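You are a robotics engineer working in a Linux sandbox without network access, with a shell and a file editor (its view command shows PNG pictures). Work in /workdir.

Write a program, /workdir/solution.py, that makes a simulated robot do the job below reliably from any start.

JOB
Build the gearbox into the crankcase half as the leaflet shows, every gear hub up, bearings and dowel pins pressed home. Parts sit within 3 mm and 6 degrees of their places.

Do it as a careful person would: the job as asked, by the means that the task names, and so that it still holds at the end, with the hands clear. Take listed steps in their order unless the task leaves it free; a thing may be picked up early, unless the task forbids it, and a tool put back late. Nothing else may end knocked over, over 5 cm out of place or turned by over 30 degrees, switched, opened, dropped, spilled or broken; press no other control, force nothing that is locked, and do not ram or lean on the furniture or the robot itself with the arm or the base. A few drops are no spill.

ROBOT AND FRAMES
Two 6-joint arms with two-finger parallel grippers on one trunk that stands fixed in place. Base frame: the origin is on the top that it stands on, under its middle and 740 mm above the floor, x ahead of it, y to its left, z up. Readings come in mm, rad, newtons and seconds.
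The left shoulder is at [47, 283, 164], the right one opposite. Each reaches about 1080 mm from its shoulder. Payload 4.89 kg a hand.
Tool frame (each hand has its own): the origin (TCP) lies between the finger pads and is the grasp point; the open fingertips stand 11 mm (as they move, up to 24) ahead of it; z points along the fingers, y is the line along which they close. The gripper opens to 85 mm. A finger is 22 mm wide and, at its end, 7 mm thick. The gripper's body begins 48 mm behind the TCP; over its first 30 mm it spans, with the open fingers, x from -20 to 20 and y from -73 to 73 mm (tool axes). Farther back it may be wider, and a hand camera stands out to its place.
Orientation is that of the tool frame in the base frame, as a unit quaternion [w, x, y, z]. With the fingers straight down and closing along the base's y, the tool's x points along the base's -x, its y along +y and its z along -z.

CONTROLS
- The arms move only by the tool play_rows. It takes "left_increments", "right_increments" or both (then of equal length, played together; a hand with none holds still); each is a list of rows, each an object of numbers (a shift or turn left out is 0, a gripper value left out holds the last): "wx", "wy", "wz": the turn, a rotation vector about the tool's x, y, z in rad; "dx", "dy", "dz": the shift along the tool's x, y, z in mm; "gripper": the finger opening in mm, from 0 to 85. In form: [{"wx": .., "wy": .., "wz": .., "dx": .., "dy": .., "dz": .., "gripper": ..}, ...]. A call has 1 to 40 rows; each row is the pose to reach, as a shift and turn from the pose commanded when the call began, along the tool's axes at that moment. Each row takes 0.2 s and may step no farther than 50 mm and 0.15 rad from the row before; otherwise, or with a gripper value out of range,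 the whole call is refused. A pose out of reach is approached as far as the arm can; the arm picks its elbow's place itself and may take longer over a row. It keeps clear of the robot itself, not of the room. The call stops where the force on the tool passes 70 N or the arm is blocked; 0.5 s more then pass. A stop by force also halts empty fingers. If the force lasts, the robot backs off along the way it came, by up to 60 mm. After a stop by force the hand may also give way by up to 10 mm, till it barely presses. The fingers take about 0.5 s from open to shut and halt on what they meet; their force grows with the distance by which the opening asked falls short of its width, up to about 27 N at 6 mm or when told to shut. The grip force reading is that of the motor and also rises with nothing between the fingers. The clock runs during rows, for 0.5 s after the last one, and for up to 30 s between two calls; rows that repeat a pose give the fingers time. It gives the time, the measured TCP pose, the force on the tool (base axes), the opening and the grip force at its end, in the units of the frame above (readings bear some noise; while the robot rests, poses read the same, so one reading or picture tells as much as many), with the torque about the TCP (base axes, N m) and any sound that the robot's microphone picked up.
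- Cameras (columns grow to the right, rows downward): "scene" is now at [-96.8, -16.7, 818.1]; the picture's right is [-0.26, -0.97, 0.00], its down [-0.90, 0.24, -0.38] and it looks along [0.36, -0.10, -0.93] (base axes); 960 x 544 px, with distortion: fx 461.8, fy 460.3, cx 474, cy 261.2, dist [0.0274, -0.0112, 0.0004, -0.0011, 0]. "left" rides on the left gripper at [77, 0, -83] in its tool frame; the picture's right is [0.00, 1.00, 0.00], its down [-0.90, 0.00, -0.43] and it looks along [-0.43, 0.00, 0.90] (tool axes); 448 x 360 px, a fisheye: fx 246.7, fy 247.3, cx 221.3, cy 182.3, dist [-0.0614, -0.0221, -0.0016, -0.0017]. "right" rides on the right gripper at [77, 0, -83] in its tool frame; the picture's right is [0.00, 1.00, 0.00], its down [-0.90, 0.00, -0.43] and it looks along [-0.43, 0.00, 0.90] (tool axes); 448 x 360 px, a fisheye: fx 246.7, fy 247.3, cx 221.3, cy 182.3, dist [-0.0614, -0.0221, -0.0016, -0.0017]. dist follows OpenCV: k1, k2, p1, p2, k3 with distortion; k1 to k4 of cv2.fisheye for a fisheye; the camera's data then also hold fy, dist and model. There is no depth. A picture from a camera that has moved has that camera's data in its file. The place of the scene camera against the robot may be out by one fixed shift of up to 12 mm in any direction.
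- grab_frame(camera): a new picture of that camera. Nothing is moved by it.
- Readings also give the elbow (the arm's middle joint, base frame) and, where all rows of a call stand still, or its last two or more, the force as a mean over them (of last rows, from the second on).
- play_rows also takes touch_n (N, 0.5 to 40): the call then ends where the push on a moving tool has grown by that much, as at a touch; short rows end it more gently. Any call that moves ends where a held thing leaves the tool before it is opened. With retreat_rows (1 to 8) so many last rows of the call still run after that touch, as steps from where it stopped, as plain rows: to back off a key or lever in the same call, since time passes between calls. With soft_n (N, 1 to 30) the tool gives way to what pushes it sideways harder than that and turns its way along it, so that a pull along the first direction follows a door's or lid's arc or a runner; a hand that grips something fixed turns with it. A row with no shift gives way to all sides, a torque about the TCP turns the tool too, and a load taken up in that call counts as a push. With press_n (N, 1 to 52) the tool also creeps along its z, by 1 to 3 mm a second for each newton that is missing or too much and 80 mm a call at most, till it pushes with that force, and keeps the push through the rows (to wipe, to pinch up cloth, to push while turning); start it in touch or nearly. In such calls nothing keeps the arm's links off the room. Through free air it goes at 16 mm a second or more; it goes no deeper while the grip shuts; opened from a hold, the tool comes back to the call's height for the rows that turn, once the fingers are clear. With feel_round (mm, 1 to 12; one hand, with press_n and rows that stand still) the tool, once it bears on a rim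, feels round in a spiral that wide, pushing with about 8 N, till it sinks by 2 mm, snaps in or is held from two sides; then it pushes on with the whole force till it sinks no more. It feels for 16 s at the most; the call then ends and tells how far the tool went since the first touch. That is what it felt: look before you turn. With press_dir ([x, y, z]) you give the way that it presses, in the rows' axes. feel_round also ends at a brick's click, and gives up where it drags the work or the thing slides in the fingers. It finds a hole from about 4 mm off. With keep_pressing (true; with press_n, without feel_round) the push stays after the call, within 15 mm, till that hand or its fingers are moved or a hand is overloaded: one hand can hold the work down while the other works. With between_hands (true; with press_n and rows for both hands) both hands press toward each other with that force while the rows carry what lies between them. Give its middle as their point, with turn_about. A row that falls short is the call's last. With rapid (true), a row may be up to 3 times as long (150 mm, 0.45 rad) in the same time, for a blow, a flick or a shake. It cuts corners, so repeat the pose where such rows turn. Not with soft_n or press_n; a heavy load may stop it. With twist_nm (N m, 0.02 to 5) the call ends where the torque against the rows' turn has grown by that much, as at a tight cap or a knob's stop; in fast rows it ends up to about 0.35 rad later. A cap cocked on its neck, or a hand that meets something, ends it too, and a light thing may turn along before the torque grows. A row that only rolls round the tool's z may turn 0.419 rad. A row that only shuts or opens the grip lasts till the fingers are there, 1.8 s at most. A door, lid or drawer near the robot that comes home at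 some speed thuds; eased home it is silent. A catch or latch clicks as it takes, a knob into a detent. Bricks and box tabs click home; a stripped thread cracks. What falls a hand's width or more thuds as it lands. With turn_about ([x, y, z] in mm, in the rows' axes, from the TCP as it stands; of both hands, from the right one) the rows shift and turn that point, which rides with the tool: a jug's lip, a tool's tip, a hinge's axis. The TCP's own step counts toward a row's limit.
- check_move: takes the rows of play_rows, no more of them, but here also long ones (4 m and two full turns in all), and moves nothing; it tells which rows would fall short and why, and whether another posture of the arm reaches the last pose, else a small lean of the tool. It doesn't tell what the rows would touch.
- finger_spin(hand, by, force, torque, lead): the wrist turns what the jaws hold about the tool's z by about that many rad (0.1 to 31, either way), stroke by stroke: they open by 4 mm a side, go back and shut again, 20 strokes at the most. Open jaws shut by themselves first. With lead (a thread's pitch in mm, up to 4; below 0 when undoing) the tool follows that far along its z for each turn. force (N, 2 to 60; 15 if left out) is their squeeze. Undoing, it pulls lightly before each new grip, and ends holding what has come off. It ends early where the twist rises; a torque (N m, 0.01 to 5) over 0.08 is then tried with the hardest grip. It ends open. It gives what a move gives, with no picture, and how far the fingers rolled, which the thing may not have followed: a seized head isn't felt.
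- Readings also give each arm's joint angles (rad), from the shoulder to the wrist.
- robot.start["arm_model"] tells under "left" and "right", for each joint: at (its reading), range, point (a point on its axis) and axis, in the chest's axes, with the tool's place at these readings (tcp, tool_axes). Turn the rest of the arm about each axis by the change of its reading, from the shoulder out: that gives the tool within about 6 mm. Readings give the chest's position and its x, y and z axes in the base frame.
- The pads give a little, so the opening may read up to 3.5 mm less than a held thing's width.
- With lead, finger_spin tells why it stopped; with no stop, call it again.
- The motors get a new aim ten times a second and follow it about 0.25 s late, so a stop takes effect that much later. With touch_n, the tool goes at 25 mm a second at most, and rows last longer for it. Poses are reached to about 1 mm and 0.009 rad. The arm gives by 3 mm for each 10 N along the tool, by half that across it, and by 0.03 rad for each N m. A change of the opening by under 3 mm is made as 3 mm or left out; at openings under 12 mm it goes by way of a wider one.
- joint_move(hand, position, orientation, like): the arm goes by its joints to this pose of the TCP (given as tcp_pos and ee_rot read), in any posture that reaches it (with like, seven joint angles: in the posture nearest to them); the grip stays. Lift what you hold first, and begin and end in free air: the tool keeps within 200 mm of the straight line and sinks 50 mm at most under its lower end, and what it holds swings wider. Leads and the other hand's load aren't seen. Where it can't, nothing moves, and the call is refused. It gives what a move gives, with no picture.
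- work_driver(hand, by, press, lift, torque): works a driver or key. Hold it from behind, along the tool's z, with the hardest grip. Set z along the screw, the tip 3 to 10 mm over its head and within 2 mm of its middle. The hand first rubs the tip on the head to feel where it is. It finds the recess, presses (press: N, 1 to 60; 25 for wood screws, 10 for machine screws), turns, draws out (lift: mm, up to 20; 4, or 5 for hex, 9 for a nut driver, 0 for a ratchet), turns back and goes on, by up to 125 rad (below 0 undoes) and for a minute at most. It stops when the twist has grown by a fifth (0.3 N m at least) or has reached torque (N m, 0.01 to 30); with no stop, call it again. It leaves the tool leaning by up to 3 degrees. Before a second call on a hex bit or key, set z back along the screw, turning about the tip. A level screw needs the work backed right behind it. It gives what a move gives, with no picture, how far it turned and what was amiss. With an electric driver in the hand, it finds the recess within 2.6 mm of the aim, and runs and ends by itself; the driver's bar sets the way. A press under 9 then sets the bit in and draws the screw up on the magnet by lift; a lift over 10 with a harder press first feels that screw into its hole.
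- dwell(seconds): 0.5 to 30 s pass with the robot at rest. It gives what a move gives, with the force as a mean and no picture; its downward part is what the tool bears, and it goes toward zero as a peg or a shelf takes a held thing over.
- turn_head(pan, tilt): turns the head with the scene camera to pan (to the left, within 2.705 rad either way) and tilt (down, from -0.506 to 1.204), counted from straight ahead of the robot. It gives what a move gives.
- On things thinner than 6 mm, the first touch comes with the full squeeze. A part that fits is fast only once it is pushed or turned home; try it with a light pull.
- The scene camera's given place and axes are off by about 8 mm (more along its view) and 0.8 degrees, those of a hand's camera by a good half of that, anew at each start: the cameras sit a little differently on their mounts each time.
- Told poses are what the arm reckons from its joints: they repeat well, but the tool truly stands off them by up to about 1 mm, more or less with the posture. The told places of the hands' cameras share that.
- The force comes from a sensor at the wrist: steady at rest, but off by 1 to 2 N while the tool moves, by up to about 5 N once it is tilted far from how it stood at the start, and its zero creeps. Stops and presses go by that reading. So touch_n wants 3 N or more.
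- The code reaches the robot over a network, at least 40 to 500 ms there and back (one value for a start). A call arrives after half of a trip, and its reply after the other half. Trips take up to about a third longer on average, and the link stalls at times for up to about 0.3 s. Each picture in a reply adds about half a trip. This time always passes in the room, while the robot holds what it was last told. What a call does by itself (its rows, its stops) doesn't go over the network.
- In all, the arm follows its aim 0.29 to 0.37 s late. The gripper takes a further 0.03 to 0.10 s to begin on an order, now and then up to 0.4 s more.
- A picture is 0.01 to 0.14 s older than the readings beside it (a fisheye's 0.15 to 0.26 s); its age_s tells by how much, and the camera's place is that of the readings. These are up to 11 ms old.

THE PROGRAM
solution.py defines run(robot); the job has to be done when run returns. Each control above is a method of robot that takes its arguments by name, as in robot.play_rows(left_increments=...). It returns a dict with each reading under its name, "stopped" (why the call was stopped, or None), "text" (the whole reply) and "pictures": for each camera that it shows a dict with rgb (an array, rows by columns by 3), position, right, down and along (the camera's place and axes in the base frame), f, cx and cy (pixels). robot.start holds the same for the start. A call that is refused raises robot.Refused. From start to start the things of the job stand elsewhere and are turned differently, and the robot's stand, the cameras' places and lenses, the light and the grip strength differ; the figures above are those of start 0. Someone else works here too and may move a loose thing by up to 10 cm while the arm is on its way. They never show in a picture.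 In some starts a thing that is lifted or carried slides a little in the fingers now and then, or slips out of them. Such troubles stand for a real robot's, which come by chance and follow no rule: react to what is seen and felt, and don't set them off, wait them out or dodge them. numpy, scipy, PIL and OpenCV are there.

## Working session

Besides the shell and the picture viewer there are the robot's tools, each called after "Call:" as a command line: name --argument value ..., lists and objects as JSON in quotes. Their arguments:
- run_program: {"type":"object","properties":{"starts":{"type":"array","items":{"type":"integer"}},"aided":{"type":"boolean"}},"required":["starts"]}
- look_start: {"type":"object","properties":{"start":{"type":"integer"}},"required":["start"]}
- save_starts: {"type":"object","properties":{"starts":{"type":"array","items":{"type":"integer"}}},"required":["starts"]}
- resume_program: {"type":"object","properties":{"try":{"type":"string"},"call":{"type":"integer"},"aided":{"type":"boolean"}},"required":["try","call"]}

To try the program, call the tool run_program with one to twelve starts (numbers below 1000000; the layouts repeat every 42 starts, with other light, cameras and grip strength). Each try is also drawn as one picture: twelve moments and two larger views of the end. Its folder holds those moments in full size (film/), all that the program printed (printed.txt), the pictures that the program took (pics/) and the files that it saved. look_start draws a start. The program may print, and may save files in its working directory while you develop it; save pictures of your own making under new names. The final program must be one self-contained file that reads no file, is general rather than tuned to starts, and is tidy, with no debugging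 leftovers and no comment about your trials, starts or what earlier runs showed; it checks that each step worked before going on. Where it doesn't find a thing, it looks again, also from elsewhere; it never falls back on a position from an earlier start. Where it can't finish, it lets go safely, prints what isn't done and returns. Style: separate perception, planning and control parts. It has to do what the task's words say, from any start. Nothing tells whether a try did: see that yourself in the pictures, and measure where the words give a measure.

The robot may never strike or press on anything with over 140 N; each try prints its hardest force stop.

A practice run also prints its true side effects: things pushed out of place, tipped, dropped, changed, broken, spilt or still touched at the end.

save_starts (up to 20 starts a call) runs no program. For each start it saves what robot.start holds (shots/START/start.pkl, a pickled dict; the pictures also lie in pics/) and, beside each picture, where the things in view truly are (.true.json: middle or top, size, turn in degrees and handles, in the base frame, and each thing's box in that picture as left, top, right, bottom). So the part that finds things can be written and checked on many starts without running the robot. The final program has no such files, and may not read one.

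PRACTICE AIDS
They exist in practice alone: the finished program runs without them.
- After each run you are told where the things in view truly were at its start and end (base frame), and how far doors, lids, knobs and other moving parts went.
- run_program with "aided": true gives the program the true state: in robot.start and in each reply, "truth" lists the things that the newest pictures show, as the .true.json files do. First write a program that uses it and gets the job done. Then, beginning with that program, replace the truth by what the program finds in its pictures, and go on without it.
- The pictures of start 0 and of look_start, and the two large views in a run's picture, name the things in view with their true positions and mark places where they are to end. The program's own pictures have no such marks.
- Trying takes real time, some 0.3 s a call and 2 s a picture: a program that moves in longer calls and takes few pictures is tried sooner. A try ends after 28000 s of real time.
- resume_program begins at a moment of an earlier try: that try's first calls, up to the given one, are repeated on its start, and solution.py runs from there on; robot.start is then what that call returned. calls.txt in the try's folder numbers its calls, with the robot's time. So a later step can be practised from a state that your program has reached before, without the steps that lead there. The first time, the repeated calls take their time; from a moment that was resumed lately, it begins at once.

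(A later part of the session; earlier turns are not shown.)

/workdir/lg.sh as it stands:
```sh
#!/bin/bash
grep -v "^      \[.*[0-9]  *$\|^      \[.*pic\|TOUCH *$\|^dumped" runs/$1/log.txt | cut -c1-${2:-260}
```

```bash
cd /workdir; cat src/h_job.py
```

```text
# ======================================================================================
# The job
# ======================================================================================

class Job:
    """Ties seeing, planning and moving together, step by step of the leaflet."""

    def __init__(self, robot):
        self.robot = robot
        self.arms = {hand: Arm(robot, hand) for hand in HANDS}
        self.cases = {}         # the crankcase's pose as each arm reckons it
        self.resting = None     # the pose in which the held part lay on the table
        self.room = self.planner = None

    # ---- getting about

    def go_to(self, hand, posture, grip=None):
        arm = self.arms[hand]
        if travel_between(arm.posture, posture) > 0.5:
            idle = self.arms[other(hand)].posture
            arm.follow(self.planner.route(hand, arm.posture, posture, idle, max(arm.width, grip or 0), arm.held), grip)
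        elif grip is not None:
            arm.set_grip(grip)

    def travel(self, hand, tool, grip=None, also=()):
        """Bring a hand to a pose, with the other arm parked where it lets it pass that and the further poses."""
        for idle in self.planner.idle_postures(hand, [tool, *also], self.arms[other(hand)].posture):
            try:
                self.go_to(other(hand), idle)
                return self.go_to(hand, posture_of(hand, tool), grip)
            except NoWay:
                continue
        raise NoWay(f"the {hand} arm has no way there")

    def withdraw(self, arm):
        """Rise straight up till the hand is free."""
        lift = self.planner.way_up(arm.hand, arm.aim, arm.width, arm.held)
        if lift > 1:
            arm.shift(lift * UP, 20.0)

    def park(self, hand):
        swing = self.arms[hand].posture[0]
        for posture in sorted(self.planner.parked[hand], key=lambda posture: abs(posture[0] - swing)):
            try:
                return self.go_to(hand, posture)
            except NoWay:
                continue

    # ---- looking

    def picture(self, camera):
        """A new picture with the robot's own parts marked out."""
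        picture = Picture(self.robot.grab_frame(camera=camera)["pictures"][camera])
        if camera in HANDS:
            picture.correct(self.arms[camera].mount)
        margin = 8 if camera in HANDS else 22
        for hand, arm in self.arms.items():
            centres, radii = Body(hand, posture_of(hand, arm.pose)).balls(0, 7 if hand == camera else 13)
            picture.hide(centres, radii + margin)
            if hand == camera:
                picture.hide(*finger_balls(arm.pose, arm.width))
        centres, radii = mast_balls()
        picture.hide(centres, radii + margin - 8)
        return picture

    def overview(self):
        """A picture from the head, with the arms out of the way, lined up with the crankcase."""
        for hand in HANDS:
            self.park(hand)
        picture, case = self.picture("scene"), self.room.case
        score, seen = find_rim(picture, case.p, 40, [case.yaw], 1.0)
        if score > RIM_MATCH:
            picture.pose = picture.pose.moved(case.p - seen.p)
        return picture

    def find_case(self):
        """Find the crankcase and the leaflet from the head, turning it as far as is needed."""
        for arm in self.arms.values():
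            arm.follow([arm.posture, FOLDED])
        for camera, pan in (("scene", None), ("scene", 0.0), ("scene", 0.8), ("scene", -0.8), ("left", None), ("right", None)):
            if pan is not None:
                self.robot.turn_head(pan=pan, tilt=1.1)
            score, case = find_rim(self.picture(camera), (250, 50), (200, 480), np.arange(-21, 22, 3) * DEG, 2.0)
            if score > RIM_MATCH:
                break
        else:
            raise Trouble("the crankcase is not to be seen")
        self.room = Room(case)
        self.robot.turn_head(pan=float(np.arctan2(case.p[1], case.p[0] + 300)), tilt=1.15)
        self.planner = Planner(self.room)
        picture = self.overview()
        score, leaflet = find_leaflet(picture, self.room)
        if score > 0.35:
            self.room.leaflet_from_case, self.room.leaflet_half = case.inverse() @ leaflet, LEAFLET_HALF + 10

    def calibrate_hand(self, hand):
        """Look at the crankcase from all round, to learn the hand camera's error. Returns the pictures."""
        pictures = []
        for count in (5, 4):
            for tool in self.planner.views_round(hand, self.room.case.apply(CASE_MIDDLE), count):
                try:
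                    self.travel(hand, tool)
                    pictures.append(self.picture(hand))
                except Trouble:
                    continue
            try:
                self.arms[hand].mount, self.cases[hand] = calibrate(pictures, self.room.case)
            except Trouble:
                continue
            self.room.case = self.cases[hand]
            self.planner.hands.append(hand)
            return [picture.correct(self.arms[hand].mount) for picture in pictures]
        return []

    def expected(self):
        """The kinds of all parts that should be lying on the table."""
        return [step.kind for step in LEAFLET if step not in self.room.built] + [BLOCK]

    def survey(self, pictures, kinds, near=None):
        """Look over the table till there is no doubt where parts of these kinds lie, or nothing is left to look at."""
        room = self.room
        grid = room.table_grid(20.0)
        points = grid.points()
        promise = np.exp(-norm(points - (room.case.p if near is None else near)) / 250)     # of a look at each cell
        promise *= room.on_table(points) & (norm(points - room.case.p) > 90) & (room.leaflet_distance(points) > 0)
        for _ in range(20):
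            room.loose = take_stock(pictures, room, self.expected())
            for picture in pictures:
                promise[open_table(picture, room, grid, 1.6)] *= 0.02
            targets = [part.middle for part in room.loose if part.kind in kinds and not part.sure and part.pixel > 1.2
                       and promise.flat[np.argmin(norm(points - part.middle))] > 0]
            if any(kinds.count(kind) > sum(part.kind is kind for part in room.loose) for kind in kinds):
                targets.append(points.reshape(-1, 3)[np.argmax(blur(promise, 3) * (promise > 0))])
            if not targets:
                return
            promise[norm((points - targets[0])[..., :2]) < 45] = 0
            pictures = self.look_at(at_height(targets[0], 0))

    def look_at(self, target):
        """A close picture of a spot on the table, as a list that is empty if no hand gets there."""
        postures = {hand: arm.posture for hand, arm in self.arms.items()}
        for hand, tool in self.planner.views_of_table(target, postures)[:9:3]:
            try:
                self.travel(hand, tool, 85.0)
                return [self.picture(hand)]
            except Trouble:
                continue
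        return []

    def prepare(self):
        self.find_case()
        pictures = []
        for hand in HANDS:
            pictures += self.calibrate_hand(hand)
            self.park(hand)
        if not self.planner.hands:
            raise Trouble("neither hand's camera gets a good view of the crankcase")
        self.survey(pictures + [self.overview()], [step.kind for step in LEAFLET])

    # ---- taking a part

    def home_in(self, arm, part, grasp):
        """Come down over a part, looking at it and at its neighbours. Returns the grasp as the part truly lies."""
        room, kind = self.room, part.kind
        self.travel(arm.hand, grasp.moved(LOOK_LIFTS[0] * UP), opening_for(part), also=[grasp])
        for lift, reach in zip(LOOK_LIFTS, (22.0, 8.0)):
            if lift < LOOK_LIFTS[0]:
                arm.line(grasp.moved(lift * UP), 15.0)
            picture = self.picture(arm.hand)
            found = recognise(picture, part, reach)
            room.loose.remove(part)
            if found is None:
                room.loose = take_stock([picture], room, self.expected())
                raise Elsewhere(f"the {kind.name} is not where it was")
            turn = wrap(found.yaw - part.yaw) if kind.jaws or part.lying else 0.0
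            alike = found.lying == part.lying and abs(turn) < 25 * DEG
            grasp = Pose(found.middle, rot(2, turn)) @ grasp.moved(-part.middle)
            part.pose, part.score, part.pixel = found.pose, found.score, found.pixel
            room.loose = take_stock([picture], room, self.expected(), [part])
            arm_gap, hand_gap = self.planner.grasp_gaps(arm.hand, part, grasp[None])
            if not alike or arm_gap < -10 or hand_gap < 0.3:
                raise Elsewhere(f"the {kind.name} lies otherwise than thought")
        arm.settle(grasp.moved(LOOK_LIFTS[-1] * UP))
        return grasp

    def take(self, part, move):
        """Pick a part up. Where the fingertips come close to its face or to the table, they feel for it first."""
        arm, kind = self.arms[move.hand], part.kind
        grasp, error = self.home_in(arm, part, move.grasp), 0.0
        arm.tare()
        arm.shift((4 - LOOK_LIFTS[-1]) * UP, 5.0, touch_n=4)
        if arm.pose.p[2] > grasp.p[2] + 5.2:
            raise Trouble(f"the fingers met something beside the {kind.name}")
        if kind.taken_by_hub or kind is DOWEL and part.lying:
            gap = TABLE_GAP if kind is DOWEL else 0.3
            arm.shift(-8 * UP, 1.5, None if kind is DOWEL else kind.grip + 4, touch_n=3)
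            error = arm.pose.p[2] + gap - grasp.p[2]
            arm.shift((gap + 0.1 + max(arm.push[2], 0) * GIVE[2]) * UP)
        else:
            arm.shift(-4 * UP, 1.5, touch_n=3)
        if arm.pose.p[2] > grasp.p[2] + 2.5:
            raise Trouble(f"the fingers met something beside the {kind.name}")
        arm.set_grip(0)
        self.room.loose.remove(part)
        askew = 10.0 if kind is DOWEL and part.lying and move.goal.R[2, 2] < 0.5 else 0.0   # no harm if only shifted
        if not -2.5 < arm.width - kind.grip < 2.5 + askew:
            arm.set_grip(min(max(opening_for(part), arm.width + 6), 85.0))
            raise Trouble(f"the grip on the {kind.name} is not right")
        arm.held = held_as(part, arm.pose.moved(-error * UP))
        self.resting = arm.pose.moved(-error * UP) @ arm.held.pose
        arm.shift(LOOK_LIFTS[0] * UP, 20.0)

    def set_down(self, arm, goal):
        """Put the held part on the table at this pose."""
        tool, kind = goal @ arm.held.pose.inverse(), arm.held.kind
        self.travel(arm.hand, tool.moved(LOOK_LIFTS[0] * UP), also=[tool])
        arm.tare()
        if arm.line(tool.moved(5 * UP), 5.0, touch_n=4):
            arm.shift(-7 * UP, 1.0, touch_n=3)
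        arm.lean(0)
        arm.let_go(10)
        self.room.loose.append(Part(kind, goal, 0.7, 1.0))
        self.withdraw(arm)

    def put_back(self, arm):
        """Put the held part on a free spot, the way up that it was taken."""
        part = Part(arm.held.kind, self.resting)
        for spot in self.planner.open_spots(part) + [at_height(part.middle, 0)]:
            for goal in self.planner.set_downs(arm.hand, part, arm.held, self.resting, spot)[:2]:
                try:
                    return self.set_down(arm, goal)
                except NoWay:
                    continue
        raise Trouble(f"there is no place to put the {part.kind.name} down")

    # ---- fitting a part

    def carry_over(self, step, move):
        """Bring the held part over its place, just above where it enters, and line it up by the rim."""
        arm, kind = self.arms[move.hand], step.kind
        tool_at = lambda z: move.goal.moved((z - move.goal.p[2]) * UP) @ arm.held.pose.inverse()
        self.travel(arm.hand, tool_at(TRAVEL_FLOOR + 3 if kind is DOWEL else SHAFT_TOP + 12),
                    also=[tool_at(move.goal.p[2])])
        arm.tare()
        if not arm.line(tool_at(max(step.entry, SHAFT_TOP * bool(kind.jaws)) + 8), 5.0, touch_n=6):
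            arm.shift(6 * UP)
        case = refit_case(self.picture(arm.hand), self.cases[arm.hand])
        seat = Pose(case.apply(at_height(step.place, 0)), rot(2, case.yaw + step.yaw) if kind.jaws else move.goal.R)
        arm.settle(Pose(at_height(seat.p, arm.foot), seat.R) @ arm.held.pose.inverse())
        arm.tare()

    def lower(self, step, arm, end):
        """Work the held part down from its entry till its foot is at this height, and let it go."""
        kind = step.kind
        through = {"gear": SHOULDER - 10, "dowel": step.entry - 4.5}.get(kind.family, step.entry - 7)
        if arm.foot > through and not arm.thread(through):
            raise Trouble(f"the {kind.name} does not go into its place")
        if kind.jaws:
            if not arm.swing_home(step.seat):
                raise Trouble(f"the {kind.name}'s jaws do not pass the hub")
        elif not arm.sink(end - (end < step.seat + 1), 8, 5.0 if kind.family == "gear" else 2.0):
            arm.lean(12)
        arm.lean(0)
        arm.let_go(8)

    def reach_top(self, step, arm):
        """Set a hand's fingertips on top of a part in its place. Returns that arm."""
        width = 2 * step.kind.bore + (6 if step.pressed else 4) if step.kind.bore else 0.0
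        for hand, tool in self.planner.presses(step, width, arm.hand, arm.aim)[:4]:
            if hand == arm.hand and norm(to_rotvec(arm.aim.R.T @ tool.R)) < 0.05:
                tool = Pose(at_height(arm.aim.p, tool.p[2]), arm.aim.R)
                arm.line(tool.moved(max(20, arm.aim.p[2] - tool.p[2]) * UP), 15.0)
                arm.set_grip(width)
            else:
                self.withdraw(arm)
                try:
                    self.travel(hand, tool.moved((self.room.safe_height(tool.p) + 4 - step.top) * UP), width, [tool])
                except NoWay:
                    continue
                arm = self.arms[hand]
                case = refit_case(self.picture(hand), self.cases[hand])
                tool = Pose(at_height(case.apply(at_height(step.place, 0)), tool.p[2]), tool.R)
                arm.settle(Pose(at_height(tool.p, arm.pose.p[2]), tool.R))
            arm.tare()
            if arm.shift((tool.p[2] + 4 - arm.aim.p[2]) * UP, 5.0, touch_n=4):
                arm.shift(-11 * UP, 1.5, touch_n=4)
            return arm
        raise Trouble(f"no hand gets at the {step.kind.name}'s place")

    def is_home(self, step, arm):
        """Feel whether a part sits in its place, pressing it home if need be. Returns False if it is not there."""
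        for force in (42, 55, 55):
            arm = self.reach_top(step, arm)
            snaps, proud = arm.snaps, arm.tips - step.top
            if proud < -4.5:
                return False
            if step.pressed or proud > 2.2:
                arm.press(force if step.pressed else 20)
                proud = arm.tips - step.top
            if (arm.snaps > snaps or proud < 0.4 and force > 42) if step.pressed else proud < 2.2:
                return True
            if step.kind.jaws or step.kind.taken_by_hub:
                self.rework(step, arm, proud)
        raise Stuck(f"the {step.kind.name} does not go home")

    def rework(self, step, arm, proud):
        """Take hold again of a gear or fork that stands proud on its shaft, and work it down once more."""
        kind = step.kind
        arm.shift(8 * UP, 5.0)
        arm.set_grip(kind.grip + 8)
        arm.tare()
        arm.shift((step.seat + proud + kind.grip_z + 1 - arm.tips) * UP, 2.0, touch_n=3)
        arm.set_grip(0)
        if abs(arm.width - kind.grip) > 2.5:
            return arm.set_grip(kind.grip + 8)
        arm.held = Part(kind, arm.pose.inverse() @ self.room.seat(step, step.seat + proud))
        arm.shift(2 * UP)
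        arm.tare()
        try:
            self.lower(step, arm, max(step.seat, 37.0))
        except Trouble:
            arm.held = None
            arm.set_grip(kind.grip + 8)

    def fit(self, step, move):
        arm = self.arms[move.hand]
        self.carry_over(step, move)
        try:
            self.lower(step, arm, move.goal.p[2])
        except Slipped:
            arm.set_grip(step.kind.grip + 8)
        if not self.is_home(step, arm):
            raise Slipped(f"the {step.kind.name} is not in its place")
        self.room.built.append(step)

    # ---- the steps

    def choose(self, step, failed, near):
        """A part for this step and the best move with it that has not failed yet."""
        for looked in (False, True):
            if looked:
                self.survey([self.overview()], [step.kind], near)
            choices = [(part, self.planner.best_move(part, step, failed))
                       for part in self.room.loose if part.kind is step.kind]
            if any(move for _, move in choices):
                return min(choices, key=lambda choice: choice[1].cost if choice[1] else np.inf)
        found = any(part.kind is step.kind for part in self.room.loose)
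        raise Trouble(f"the {step.kind.name} is {'out of reach' if found else 'not to be found'}")

    def clear_hands(self):
        """Get both hands up, and empty."""
        for arm in self.arms.values():
            self.withdraw(arm)
            if arm.held:
                self.put_back(arm)

    def do_step(self, step):
        failed, near = [], None
        for _ in range(12):
            part, move = self.choose(step, failed, near)
            near = part.middle
            try:
                self.take(part, move)
                if move.fits:
                    self.fit(step, move)
                    return self.clear_hands()
                self.set_down(self.arms[move.hand], move.goal)
            except Stuck:
                raise
            except Trouble as trouble:
                print(f"{trouble}; trying again")
                if not isinstance(trouble, (Elsewhere, Slipped)):
                    failed.append(move)
                self.clear_hands()
        raise Trouble(f"the {step.kind.name} could not be fitted")

    def finish(self):
        """Leave the hands empty and clear of the work."""
        if self.planner:
            self.clear_hands()
            for hand in HANDS:
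                self.park(hand)


def run(robot):
    job = Job(robot)
    try:
        job.prepare()
        for step in LEAFLET:
            job.do_step(step)
    except Trouble as trouble:
        print(f"Stopped: {trouble}.")
    try:
        job.finish()
    except Trouble as trouble:
        print(f"The hands are not parked: {trouble}.")
    undone = [step.kind.name for step in LEAFLET if not job.room or step not in job.room.built]
    print("Not done: " + ", ".join(undone) if undone else "The gearbox is built.")
```

```bash
cd /workdir; ./lg.sh 020_start1 | tail -32; echo ------; ./lg.sh 020_start4 | tail -36; cat devrun.py
```

```text
dowel pin: left fit cost 2.9 at [447.6 772.7   5. ] drop 0.0 tilt 45 cpu 6 t 789.4
   found 0.91 [ 1.4  1.4 -0. ] -0.1 grasp z 26.3 n 3
   inhand [-0.2  0.8 -1.3] 3 0.0
the dowel pin does not go into its place; trying again
dowel pin: left fit cost 3.3 at [445.8 768.1   5. ] drop 0.0 tilt 45 cpu 5 t 880.8
   found 0.95 [-1.1  1.5 -0. ] -0.3 grasp z 26.3 n 3
   inhand [0.5 1.1 1. ] 2 0.0
   lowered in 6 calls
   proud 1.2 [-0.4  0.2  1.1]
      [524] l n9 [304.7, 490.3, 83.7] F [-7.0, -6.6, 33.5] w 0.0 t 938.2  snap
dowel pin: right fit cost 7.8 at [169.1 405.3   5. ] drop 0.0 tilt 35 cpu 1 t 941.0
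      [530] r n5 [178.1, 395.9, 88.6] F [0.6, 0.0, 0.4] w 27.6 t 953.7  !!SHORT 
the right arm fell short; trying again
dowel pin: right fit cost 10.6 at [168.1 407.9   5. ] drop 0.0 tilt 35 cpu 1 t 955.1
      [535] r n5 [178.1, 398.8, 89.9] F [0.5, 0.4, 0.4] w 27.6 t 966.4  !!SHORT 
the right arm fell short; trying again
dowel pin: right SHIFT cost 22.2 at [167.6 408.2   5. ] drop 0.0 tilt 20 cpu 3 t 967.8
      [539] r n5 [173.3, 401.7, 96.5] F [0.6, 0.3, 0.7] w 27.6 t 974.2  !!SHORT 
the right arm fell short; trying again
dowel pin: left SHIFT cost 28.0 at [167.3 408.1   5. ] drop 0.0 tilt 40 cpu 3 t 975.3
      [544] l n5 [177.8, 397.3, 88.3] F [-0.4, -0.6, 0.4] w 28.1 t 989.2  !!SHORT 
the left arm fell short; trying again
dowel pin: right SHIFT cost 40.2 at [167.4 406.8   5. ] drop 0.0 tilt 30 cpu 3 t 990.6
   found 0.92 [ 0.2  0.1 -0. ] 0.5 grasp z 27.9 n 2
      [557] r n6 [179.5, 402.0, 45.5] F [0.5, -0.1, -1.3] w 9.6 t 1016.8  !!SHORT 
the right arm fell short; trying again
      [558] r n5 [179.6, 402.3, 46.7] F [0.4, -0.4, -1.2] w 9.6 t 1017.9  !!SHORT 
Stopped: the right arm fell short.
      [559] r n5 [179.5, 402.3, 46.6] F [0.6, -0.4, -1.3] w 9.6 t 1018.9  !!SHORT 
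The hands are not parked: the right arm fell short.
Not done: dowel pin
VERDICT ['wish:unseen', 'nash:unseen', 'dopi:[-136.8   91.7  -26. ] 89 -123.0']
------
   found 0.7 [-0.2  0.4  0. ] -0.1 grasp z 29.9 n 9
      [274] l n6 [390.3, 352.8, 100.1] F [-0.1, 0.2, -0.8] w 0.0 t 504.3 !!STOP stopped in row 6 (left hand): the held thing left the tool; the commanded pose is now the measured one 
the narrow shift fork has slipped out; trying again
   look_at [374.  368.6   0. ]
   stock 9 dopiL:0.92/0.8/1 wobl:0.86/0.8 XSsi:0.82/1.1/1 XLbl:0.80/0.9/2 laba:0.78/0.7/1 shdr:0.75/1.2/1 dopi?L:0.62/1.0/3 nash?:0.35/0.9/3 smba:0.58/1.2/3
   survey cpu 2
narrow shift fork: left fit cost 0.0 at [382.9 369.4   8. ] drop 0.0 tilt 0 cpu 3 t 514.8
   found 0.68 [-0.6  0.   0. ] -0.2 grasp z 29.9 n 9
   inhand [-0.4  0.3  0.4] 0 1
   lowered in 21 calls
   proud -2.4 [-0.2  0.9  0.3]
largest black gear: left SHIFT cost 12.0 at [211.5 610.6   8.5] drop 0.0 tilt 10 cpu 2 t 575.8
   found 0.92 [-0.6  0.5  0.5] False grasp z 35.8 n 8
largest black gear: left fit cost 0.0 at [299.8 647.6   8.5] drop 0.0 tilt 0 cpu 0 t 606.0
   found 0.9 [-1.   0.9  0.5] False grasp z 34.3 n 8
      [350] l n22 [302.9, 233.7, 154.6] F [-0.3, -0.1, -0.2] w 0.0 t 625.6 !!STOP stopped in row 22 (left hand): the held thing left the tool; the commanded pose is now the measured one 
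the largest black gear has slipped out; trying again
   look_at [302.5 638.    0. ]
   look_at [462.5 538.    0. ]
   look_at [ 62.5 798.    0. ]
   look_at [342.5 378.    0. ]
   look_at [462.5 898.    0. ]
   look_at [ 62.5 458.    0. ]
   look_at [242.5 918.    0. ]
   look_at [ 42.5 338.    0. ]
   look_at [682.5 718.    0. ]
   look_at [622.5 478.    0. ]
   look_at [122.5 158.    0. ]
   look_at [442.5 118.    0. ]
   look_at [102.5 418.    0. ]
   look_at [-57.5 538.    0. ]
   stock 8 XSsi:0.84/1.0/3 shdr:0.74/1.4/3 dopiL:0.72/1.0/2 smba:0.66/1.3/2 laba:0.61/1.3/3 XLbl?:0.53/1.0/525!!! dopi?L:0.49/1.5/1 wobl:0.46/1.4
   survey cpu 12
Stopped: the largest black gear is out of reach.
Not done: largest black gear, smallest silver gear, shift drum, small ball bearing, large ball bearing, dowel pin, dowel pin
VERDICT ['XSbl:unseen', 'XSsi:[146.9 -90.4 -76.5] 0 -166.0', 'shdr:unseen', 'smba:[144.4 232.1 -95. ] 0 -59.0', 'laba:[  24.9 -166.4  -95. ] 0 49.0', 'dopi:[-122.1  -99.8  -45. ] 90 -8.0', 'dopi:[-123.7   74.8  -45. ] 90 -8.0']
import sys; sys.path.insert(0,'/workdir')
import pickle,time,traceback,functools,os
from sol import *
import sol
K={k.name:k for k in KINDS}
np.set_printoptions(suppress=True,linewidth=220,precision=1)
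class Log:
    "robot wrapper that keeps pictures with truth and readings"
    def __init__(s,robot,verbose=True):
        s.r=robot; s.start=robot.start; s.Refused=robot.Refused; s.last=robot.start; s.shots=[]; s.truth={}; s.verbose=verbose; s.tag=''; s.n=0; s.note(robot.start)
    def note(s,r):
        seen={}
        for t in r.get('truth') or []: seen.setdefault(t['name'],[]).append(t)
        for k,v in seen.items():
            if k!='dowel pin' or len(v)>=2 or k not in s.truth: s.truth[k]=v
        s.seen=seen
        for c,p in (r.get('pictures') or {}).items():
            s.shots.append(dict(cam=c,data=dict(p),truth=r.get('truth'),tag=s.tag,call=s.n,state={k:v for k,v in s.last.items() if k.startswith(('left_','right_'))}))
    def __getattr__(s,name):
        def f(**kw):
            r=getattr(s.r,name)(**kw); s.n+=1
            if 'left_tcp_pos' in r: s.last=r
            if r.get('pictures'): s.note(r)
            if name=='play_rows':
                h='left' if 'left_increments' in kw else 'right'; st=r['stopped'] or ''
                st='TOUCH' if 'as much as was asked' in st else st and '!!STOP '+st[:110]
                if any('out of reach' in k for k in r): st+=' !!SHORT'
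                print(f"      [{s.n}] {h[0]} n{len(kw[h+'_increments'])}{'t%g'%kw['touch_n'] if 'touch_n' in kw else ''}",r[h+'_tcp_pos'],'F',r[h+'_force'],'w',r[h+'_width'],'t',r['time'],st,r.get('heard') or '')
            elif name=='grab_frame': print(f"      [{s.n}] pic {kw['camera']} #{len(s.shots)-1}")
            return r
        return f
    def save(s,extra=None): pickle.dump((s.shots,extra),open('shots.pkl','wb'))
def part_of(t):
    k=K[t['name']]; c=np.array(t['centre'],float); y=t['yaw']*DEG
    if 45<t['tilt']<135: return Part(k,lying_pose(k,c,y-90*DEG))
    if k.jaws: c=c-24.5*heading(y)
    return Part(k,level_pose(c[0],c[1],y))
short=lambda k:''.join(w[:2] for w in k.name.replace('smallest','XS').replace('largest','XL').split()[:2])
class Traced(Job):
    def err(s,p,fresh=False):
        ts=(s.robot.seen if fresh else s.robot.truth).get(p.kind.name,[])
        if not ts: return None,None
        t=min(ts,key=lambda t:norm(t['centre']-p.middle)); return t['centre']-p.middle,t
    def stock(s):
        o=[]
        for p in s.room.loose:
            e,t=s.err(p); o.append(f"{short(p.kind)}{'' if p.sure else '?'}{'L' if p.lying else ''}:{p.score:.2f}/{p.pixel:.1f}"+('' if e is None else f"/{norm(e[:2]):.0f}"+'!!!'*bool(norm(e[:2])>15)))
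        print('   stock',len(o),' '.join(o))
    def find_case(s):
        s.robot.tag='scene'; super().find_case(); print('   case',s.room.case.p,round(s.room.case.yaw/DEG),'leaflet',s.room.leaflet.p,s.room.leaflet_half)
    def calibrate_hand(s,h):
        s.robot.tag='cal'; o=super().calibrate_hand(h); print('   cal',h,len(o),s.arms[h].mount*[1,1,1,57,57,57],s.cases.get(h) and s.cases[h].p); return o
    def survey(s,*a):
        s.robot.tag='survey'; t=time.process_time(); super().survey(*a); s.stock(); print('   survey cpu',round(time.process_time()-t))
    def look_at(s,t): print('   look_at',t); return super().look_at(t)
    def choose(s,step,*a):
        t=time.process_time(); part,m=super().choose(step,*a)
        print(f"{step.kind.name}: {m.hand} {'fit' if m.fits else 'SHIFT'} cost {m.cost:.1f} at {part.middle} drop {m.goal.p[2]-step.seat if m.fits else 0:.1f} tilt {np.arccos(-m.grasp.R[2,2].clip(-1,1))/DEG:.0f} cpu {time.process_time()-t:.0f} t {s.robot.last['time']}"); return part,m
    def home_in(s,arm,part,grasp):
        s.robot.tag='look '+part.kind.name
        try: g=super().home_in(arm,part,grasp)
        except Elsewhere: s.stock(); raise
        e,t=s.err(part,True); print('   found',round(part.score,2),e,t and part.shows_yaw and round(wrap(part_of(t).yaw-part.yaw,np.pi)/DEG,1),'grasp z',round(grasp.p[2],1),'n',len(s.room.loose)); s.robot.tag='held '+part.kind.name; return g
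    def carry_over(s,step,move):
        super().carry_over(step,move); arm=s.arms[move.hand]; sh=s.robot.shots[-1]['state']; w,x,y,z=sh[arm.hand+'_ee_rot']
        pose=Pose(np.array(sh[arm.hand+'_tcp_pos']),Rotation.from_quat([x,y,z,w]).as_matrix()); p=Part(step.kind,pose@arm.held.pose); e,t=s.err(p,True)
        print('   inhand',e,t and t['tilt'],t and step.kind.jaws and round(wrap(t['yaw']*DEG-p.yaw)/DEG))
    def lower(s,step,arm,end):
        n=s.robot.n; super().lower(step,arm,end); print('   lowered in',s.robot.n-n,'calls')
    def reach_top(s,step,arm):
        arm=super().reach_top(step,arm); print('   proud',round(arm.tips-step.top,1),arm.push); return arm
    def rework(s,*a): print('   !!REWORK'); return super().rework(*a)
    def do_step(s,step):
        super().do_step(step); s.dump(f'job_{len(s.room.built)}.pkl')
    def prepare(s): super().prepare(); s.dump('job_0.pkl')
    def dump(s,name='job.pkl',**more):
        r=s.robot; s.robot=None
        for a in s.arms.values(): a.robot=None
        pickle.dump((s,more),open(name,'wb')); s.robot=r
        for a in s.arms.values(): a.robot=r
        print('dumped',name,'after call',r.n,'t',r.last['time'],'cpu',round(time.process_time()))
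def load(name,r):
    j,more=pickle.load(open(name,'rb')); j.robot=r
    for a in j.arms.values(): a.robot=r
    for p in j.room.loose+[a.held for a in j.arms.values() if a.held]: p.kind=K[p.kind.name]
    j.room.built=LEAFLET[:len(j.room.built)]
    return j,more
def verdict(j):
    "truth at the end, from the head camera (aided runs only)"
    r=j.robot; r.truth={}; r.grab_frame(camera='scene'); bad=[]
    if not r.truth: return
    for st in LEAFLET:
        want=Part(st.kind,j.room.seat(st)); e,t=j.err(want)
        if e is None: bad.append(short(st.kind)+':unseen')
        elif norm(e[:2])>2.2 or abs(e[2])>0.6 or (t['tilt']>4 and not(st.kind is DOWEL and t['tilt']>176)) or st.kind.jaws and abs(wrap(t['yaw']*DEG-want.yaw))>3*DEG: bad.append(f"{short(st.kind)}:{e} {t['tilt']} {t['yaw']}")
    print('VERDICT','ok' if not bad else bad)
def logged(f):
    def run(robot):
        out=sys.stdout; sys.stdout=open('log.txt','w',buffering=1); r=Log(robot); extra=None
        try: extra=f(r)
        except Exception: traceback.print_exc(file=sys.stdout); print('CRASH',file=out)
        r.save(extra); sys.stdout=out
    return run
@logged
def full(r):
    made=[]
    def make(robot): made.append(Traced(robot)); return made[0]
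    sol.Job=make; sol.run(r)
    if made[0].room: verdict(made[0])
```

```bash
cd /workdir; cat src/d_parts.py
```

```text
# ---- the parts

AKIN = {"black": ["silver"], "metal": ["silver"], "silver": ["metal"]}      # faces that may show a colour too


def ramp(values, low, high):
    return np.clip((values - low) / (high - low), 0, 1)


def colour_maps(picture):
    """How surely each pixel is of each of the parts' colours, judged against the green table round it."""
    shades, usable = blur(picture.shades, 0.6), picture.usable > 0
    small = lambda image: cv2.resize(image, None, fx=0.25, fy=0.25, interpolation=cv2.INTER_AREA)
    spread = lambda image: cv2.resize(blur(image, 3) + 0.1 * blur(image, 14), usable.shape[::-1])
    greenish = usable & (shades[..., 1] > 0.17)
    table = np.median(shades[greenish], axis=0) if greenish.any() else np.zeros(3)
    for darkest in (-1.0, -0.35):
        bright, green, warm = np.moveaxis(shades - table, -1, 0)
        bare = (usable & (np.abs(green) < 0.11) & (np.abs(warm) < 0.2) & (bright > darkest)).astype(np.float32) + 1e-5
        table = spread(small(shades * bare[..., None])) / spread(small(bare))[..., None]
    bright, green, warm = np.moveaxis(shades - table, -1, 0)
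    grey, tinted = ramp(-green, 0.08, 0.2), ramp(warm, 0.22, 0.48)
    neutral = (1 - tinted) * ramp(warm, -0.4, -0.22)
    reddish = ramp(-green, 0.0, 0.12)
    glare = ramp(picture.rgb.min(2), 190, 240)
    return {"black": neutral * np.maximum(grey * ramp(-bright, -0.3, 0.1), ramp(-bright, 0.35, 0.7)),
            "silver": neutral * grey * ramp(bright, -0.4, 0.0),
            "metal": neutral * np.maximum(grey, ramp(-bright, 0.35, 0.7)),
            "orange": np.maximum(tinted * reddish, 0.6 * glare),
            "yellow": np.maximum(tinted * (1 - reddish), 0.6 * glare),
            "blue": grey * ramp(-warm, 0.2, 0.4)}


def faces(part):
    """What is seen of a part from above, from the bottom up: (colour or None, points, whether to take their hull)."""
    kind, colour = part.kind, part.kind.colour
    disc = lambda paint, radius, z: (paint, circle(radius) + z * UP, False)
    wall = lambda paint, radius, low, high: (paint, np.vstack([circle(radius) + z * UP for z in (low, high)]), True)
    radius, top = kind.radius, kind.height
    if kind.family == "gear":
        hub = kind.slices[1][0]
        dark = colour if colour == "black" else None
        return [wall(None, radius + 0.8, 0, 10), wall(dark, radius - 1.4, 0, 10), disc(None, radius + 1.0, 10),
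                disc(colour, radius - 1.0, 10), wall(dark, hub, 10, top), disc(colour, hub, top),
                disc(None if dark else "steel", kind.bore, top)]
    if kind.family == "bearing":
        ring = 0.22 * (radius - kind.bore)
        return [wall(None, radius, 0, top), disc("steel", radius, top), disc(colour, radius - ring, top),
                disc("steel", kind.bore + 1.3 * ring, top), disc("steel", kind.bore, top)]
    if kind.jaws:
        outer = kind.jaws + 5.3
        arc = lambda size, start, end: size * heading(np.linspace(start, end, 14)) + [FORK_REACH, 0, 0]
        root = np.pi - np.arcsin(6 / outer)
        half = np.vstack([[0, 6, 0], arc(outer, root, 80 * DEG), arc(kind.jaws, 80 * DEG, np.pi)])
        blade = np.vstack([half, half[::-1] @ MIRROR])
        return [(None, blade, False), (None, blade + FORK_BLADE / 2 * UP, False), (colour, blade + FORK_BLADE * UP, False),
                wall(None, radius, 0, top), disc(colour, radius, top), disc(None, kind.bore, top)]
    if kind is DRUM:
        spigot, body, crown = kind.slices
        if part.lying:
            return [wall("silver", *spigot), wall("silver", *crown), wall("metal", *body)]
        star = circle(1.0, 48) * np.tile([15.2, 14.6, 11.0, 9.8, 9.4, 9.8, 11.0, 14.6], 6)[:, None] + top * UP
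        return [wall(None, *spigot), wall("metal", *body), disc("metal", radius, body[2]), ("silver", star, False)]
    if kind is BLOCK:
        square = circle(kind.grip / np.sqrt(2), 4) @ rot(2, np.pi / 4)
        return [(None, np.vstack([square, square + top * UP]), True), (colour, square + top * UP, False),
                disc(None, kind.bore, top)]
    return [wall(None, radius, 0, top), wall(colour, radius - 1.2, 0, top)]


def face_level(part):
    """The height of a part's most telling face."""
    if part.lying:
        return part.middle[2]
    return part.pose.p[2] + (FORK_BLADE if part.kind.jaws else 10.0 if part.kind.family == "gear" else part.kind.height)


def outlines(picture, part, step):
    """A part's faces as the camera would see them: their colours, numbered outlines, and a grid round them."""
    level, paints, shapes = face_level(part), [], []
    for paint, points, hull in faces(part):
        outline = picture.onto_level(part.pose.apply(points), level)[:, :2]
        paints.append(paint)
        shapes.append((len(paints), cv2.convexHull(outline.astype(np.float32))[:, 0] if hull else outline))
    points = np.vstack([outline for _, outline in shapes])
    return paints, shapes, Grid((points.min(0) + points.max(0)) / 2, np.ptp(points, axis=0) / 2 + 6, step, level)


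def match_colours(picture, part, reach):
    """The part, shifted within reach to where its colours fit best and end at its outline; that fit is its score."""
    pixel = picture.pixel_size(part.middle)
    paints, shapes, grid = outlines(picture, part, float(np.clip(0.8 * pixel, 0.7, 1.4)))
    masks = grid.paint(shapes, len(paints))
    area = lambda *chosen: sum(mask for mask, paint in zip(masks, paints) if paint in chosen)
    cells = int(reach / grid.step) + 1
    points = grid.widened(cells).points()
    seen = picture.sees(points).astype(np.float32)
    total = lambda image, weights: cv2.matchTemplate(image, weights, cv2.TM_CCORR)
    colours = set(paints) & set(picture.colours)
    fit, in_view = 0.0, 1.0
    for colour in colours:
        own, allowed = area(colour), area(colour, None, *AKIN.get(colour, ()))
        found = picture.sample(picture.colours[colour], points) * seen
        inside, outside = own * (1.04 - blur(own, 2.0 / grid.step)), (1 - allowed) * blur(allowed, 2.2 / grid.step)
        for sign, weights in ((1, inside), (-1, outside)):
            visible = total(seen, weights) + 1e-3
            fit = fit + sign * total(found, weights) / visible / len(colours)
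            in_view = np.minimum(in_view, visible / (weights.sum() + 1e-3))
    score, place = peak(fit * ramp(in_view, 0.25, 0.6))
    return Part(part.kind, part.pose.moved(at_height((place - cells) * grid.step, 0)), score, pixel)


def resting(kind, middle, yaw=0.0, lying=False):
    """A part on the table with its middle over this point."""
    if lying:
        return Part(kind, lying_pose(kind, middle, yaw))
    return Part(kind, level_pose(*(at_height(middle, 0) - 24 * bool(kind.jaws) * heading(yaw))[:2], yaw))


def turned(part, angle):
    """The part turned about the upright through its middle."""
    return replace(part, pose=Pose(part.middle, rot(2, angle)) @ part.pose.moved(-part.middle))


def search(picture, kind, middle, reach):
    """The best match for a kind of part near a point, however it is turned."""
    tries = []
    if kind is not DOWEL:
        tries += [resting(kind, middle, yaw) for yaw in TURNS[:max(kind.period // 10, 1)]]
    if kind in (DOWEL, DRUM):
        tries += [resting(kind, middle, yaw, lying=True) for yaw in TURNS[:18 if kind is DOWEL else 36:2]]
    best = max((match_colours(picture, part, reach) for part in tries), key=lambda part: part.score)
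    if best.score < 0.15:
        return best
    ways = [best, turned(best, np.pi)] if kind is DRUM and best.lying else [best]
    return max((follow_up(picture, part, 6.0, 9 * DEG) for part in ways), key=lambda part: part.score)


def follow_up(picture, part, reach, swing):
    """The best match for a part near its present pose."""
    angles = np.linspace(-swing, swing, 2 * int(swing / (4 * DEG)) + 1) if part.shows_yaw else [0.0]
    return max((match_colours(picture, turned(part, angle), reach) for angle in angles), key=lambda part: part.score)


def sharpen(picture, part, reach=2.5):
    """The part's pose to a fraction of a pixel, from its edges; with the share of them that it explains as its score."""
    def shifted(part):
        _, shapes, grid = outlines(picture, part, 0.4)
        share, shift = best_shift(picture, shapes, grid, reach)
        return replace(part, pose=part.pose.moved(shift), score=share)

    if part.shows_yaw:
        for swing in np.array([3.0, 1.0]) * (DEG if part.kind.jaws else 2.5 * DEG):
            tries = [shifted(turned(part, angle)) for angle in (-swing, 0, swing)]
            place = peak(np.array([[each.score for each in tries]]))[1][0]
            part = turned(tries[round(place)], (place - round(place)) * swing)
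    return shifted(part)


def recognise(picture, part, reach):
    """The part as a close picture shows it near where it is thought to lie; None if it is not there."""
    kind = part.kind
    # A standing dowel looks much like a lying one, so it counts as standing only just where it was stood.
    found = match_colours(picture, part, 5.0) if kind is DOWEL and not part.lying else None
    if found is None or not found.sure:
        found = search(picture, kind, part.middle, reach)
    rivals = [search(picture, rival, found.middle, 5.0) for rival in KINDS
              if rival is not kind and rival.colour == kind.colour and rival.family in (kind.family, "block")]
    if found.score < max([0.48 if kind is DRUM else 0.4] + [rival.score for rival in rivals]):
        return None
    found = replace(sharpen(picture, found), score=found.score)
    return turned(found, np.pi) if kind is DOWEL and found.lying and np.cos(found.yaw - part.yaw) < 0 else found


# ---- the table as a whole

def open_table(picture, room, grid, coarsest=3.6, covered=()):
    """The cells of a grid that a picture shows finely enough, hidden by neither robot, crankcase nor leaflet."""
    hulls = [cv2.convexHull(picture.onto_level(solid, grid.z)[:, :2].astype(np.float32))[:, 0] for solid in room.solids()]
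    hulls += [picture.onto_level(circle(radius + 5, 16) + [x, y, z], grid.z)[:, :2]
              for part in covered for x, y, radius, top in part.columns() for z in np.linspace(0, top, 3)]
    hidden = grid.paint([(1, np.clip(hull, -3e4, 3e4)) for hull in hulls], 1)[0] > 0
    points = grid.points()
    return picture.sees(points) & (picture.pixel_size(points) < coarsest) & ~hidden & room.on_table(points)


def sightings(picture, room, kinds, known, coarsest):
    """Everything in a picture, beside the known parts, that may be a part of these kinds."""
    grid = room.table_grid(2.0)
    points, allowed, found = grid.points(), open_table(picture, room, grid, coarsest, known), []
    for colour in sorted({kind.colour for kind in kinds}):
        patches = blur(picture.sample(picture.colours[colour], points) * allowed, 1.5 / grid.step) > 0.35
        for *corner, width, height, cells in cv2.connectedComponentsWithStats(patches.astype(np.uint8))[2][1:]:
            middle = grid.place(*(np.add(corner, (width / 2, height / 2)) - 0.5))
            size = max(width, height) * grid.step
            for kind in kinds:
                span = 2 * kind.radius + 45 * bool(kind.jaws)
                if kind.colour == colour and cells * grid.step ** 2 > 3 * span and 0.6 * span < size < 200:
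                    found.append(search(picture, kind, middle, max(size - span, 0) / 2 + 8))
    return [part for part in found if part.score > 0.3]


def in_plain_view(picture, room, part):
    """Whether a picture shows both a part's place and its top."""
    grid = Grid(part.middle, part.kind.radius + 20 * bool(part.kind.jaws), 4.0, 8.0)
    tall = [each for each in room.loose if each.kind is DRUM and part.kind is not DRUM]
    top = np.array([circle(radius + 3, 12) + [x, y, z] for x, y, radius, z in part.columns()])
    return picture.sees(top).mean() > 0.8 and open_table(picture, room, grid, covered=tall).mean() > 0.7


def overlap(one, another):
    """How deep two parts would reach into each other."""
    return max(a[2] + b[2] - np.hypot(a[0] - b[0], a[1] - b[1]) for a in one.columns() for b in another.columns())


def judged(pictures, room, part):
    """A part checked in the pictures that show its place best: the sharpest match, with their mean score."""
    finest = sorted(pictures, key=lambda picture: picture.pixel_size(part.middle))
    views = [picture for picture in finest if picture.pixel_size(part.middle) < max(1.2 * part.pixel, 1.5)
             and in_plain_view(picture, room, part)][:3]
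    views = [follow_up(picture, part, 7.0 if part.pixel < 1.8 else 20.0, 8 * DEG) for picture in views] or [part]
    score = np.average([view.score for view in views], weights=[view.pixel ** -2 for view in views])
    return replace(max(views, key=lambda view: view.score ** 2 / view.pixel), score=score)


def likeliest(parts, kinds, known):
    """The known parts and the best of the others, one for each entry of kinds at most and no two in one place."""
    chosen = list(known)
    for part in sorted(parts, key=lambda part: -part.score - 0.25 * bool(part.kind.jaws)):
        if (part.score > 0.33 and kinds.count(part.kind) > sum(each.kind is part.kind for each in chosen)
                and all(overlap(part, each) < 7 for each in chosen)):
            chosen.append(part)
    return chosen


def take_stock(pictures, room, kinds, known=()):
    """The loose parts, brought up to date with these pictures; the known ones are kept as they are."""
    parts = likeliest([judged(pictures, room, part) for part in room.loose if part not in known], kinds, known)
    for coarsest in (1.6, 3.6):
        for picture in pictures:
            sure = [part for part in parts if part.sure or part in known]
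            wanted = [kind for kind in KINDS if kinds.count(kind) > sum(part.kind is kind for part in sure)]
            if wanted:
                seen = [judged(pictures, room, part) for part in sightings(picture, room, wanted, sure, coarsest)]
                parts = likeliest(parts + seen, kinds, known)
    return parts


def find_leaflet(picture, room):
    """How well the white margin along the leaflet's foot and sides matches at best, and the leaflet's pose there."""
    grid = Grid(room.leaflet.p, (140, 260), 2.0)
    points = grid.widened(70).points()
    white = picture.sample(picture.colours["silver"] * ramp(blur(picture.shades[..., 0], 0.6), 4.2, 4.8), points)
    best = (-1.0, None)
    for yaw in np.arange(-12, 12.1, 1.5) * DEG:
        pose = room.leaflet @ level_pose(0, 0, yaw)
        sheet = lambda out: picture.onto_level(pose.apply(
            [(x, side * (LEAFLET_HALF + out), LEAFLET_SLOPE * max(x, 0))
             for x, side in ((-out, 1), (40, 1), (40, -1), (-out, -1))]))
        beside, margin, _ = grid.paint([(1, sheet(8)), (2, sheet(0)), (3, sheet(-8))], 3)
        pattern = margin / margin.sum() - beside / beside.sum()
        score, place = peak(cv2.matchTemplate(white * picture.sees(points), pattern, cv2.TM_CCORR))
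        if score > best[0]:
            best = (score, pose.moved(at_height((place - 70) * grid.step, 0)))
    return best
```

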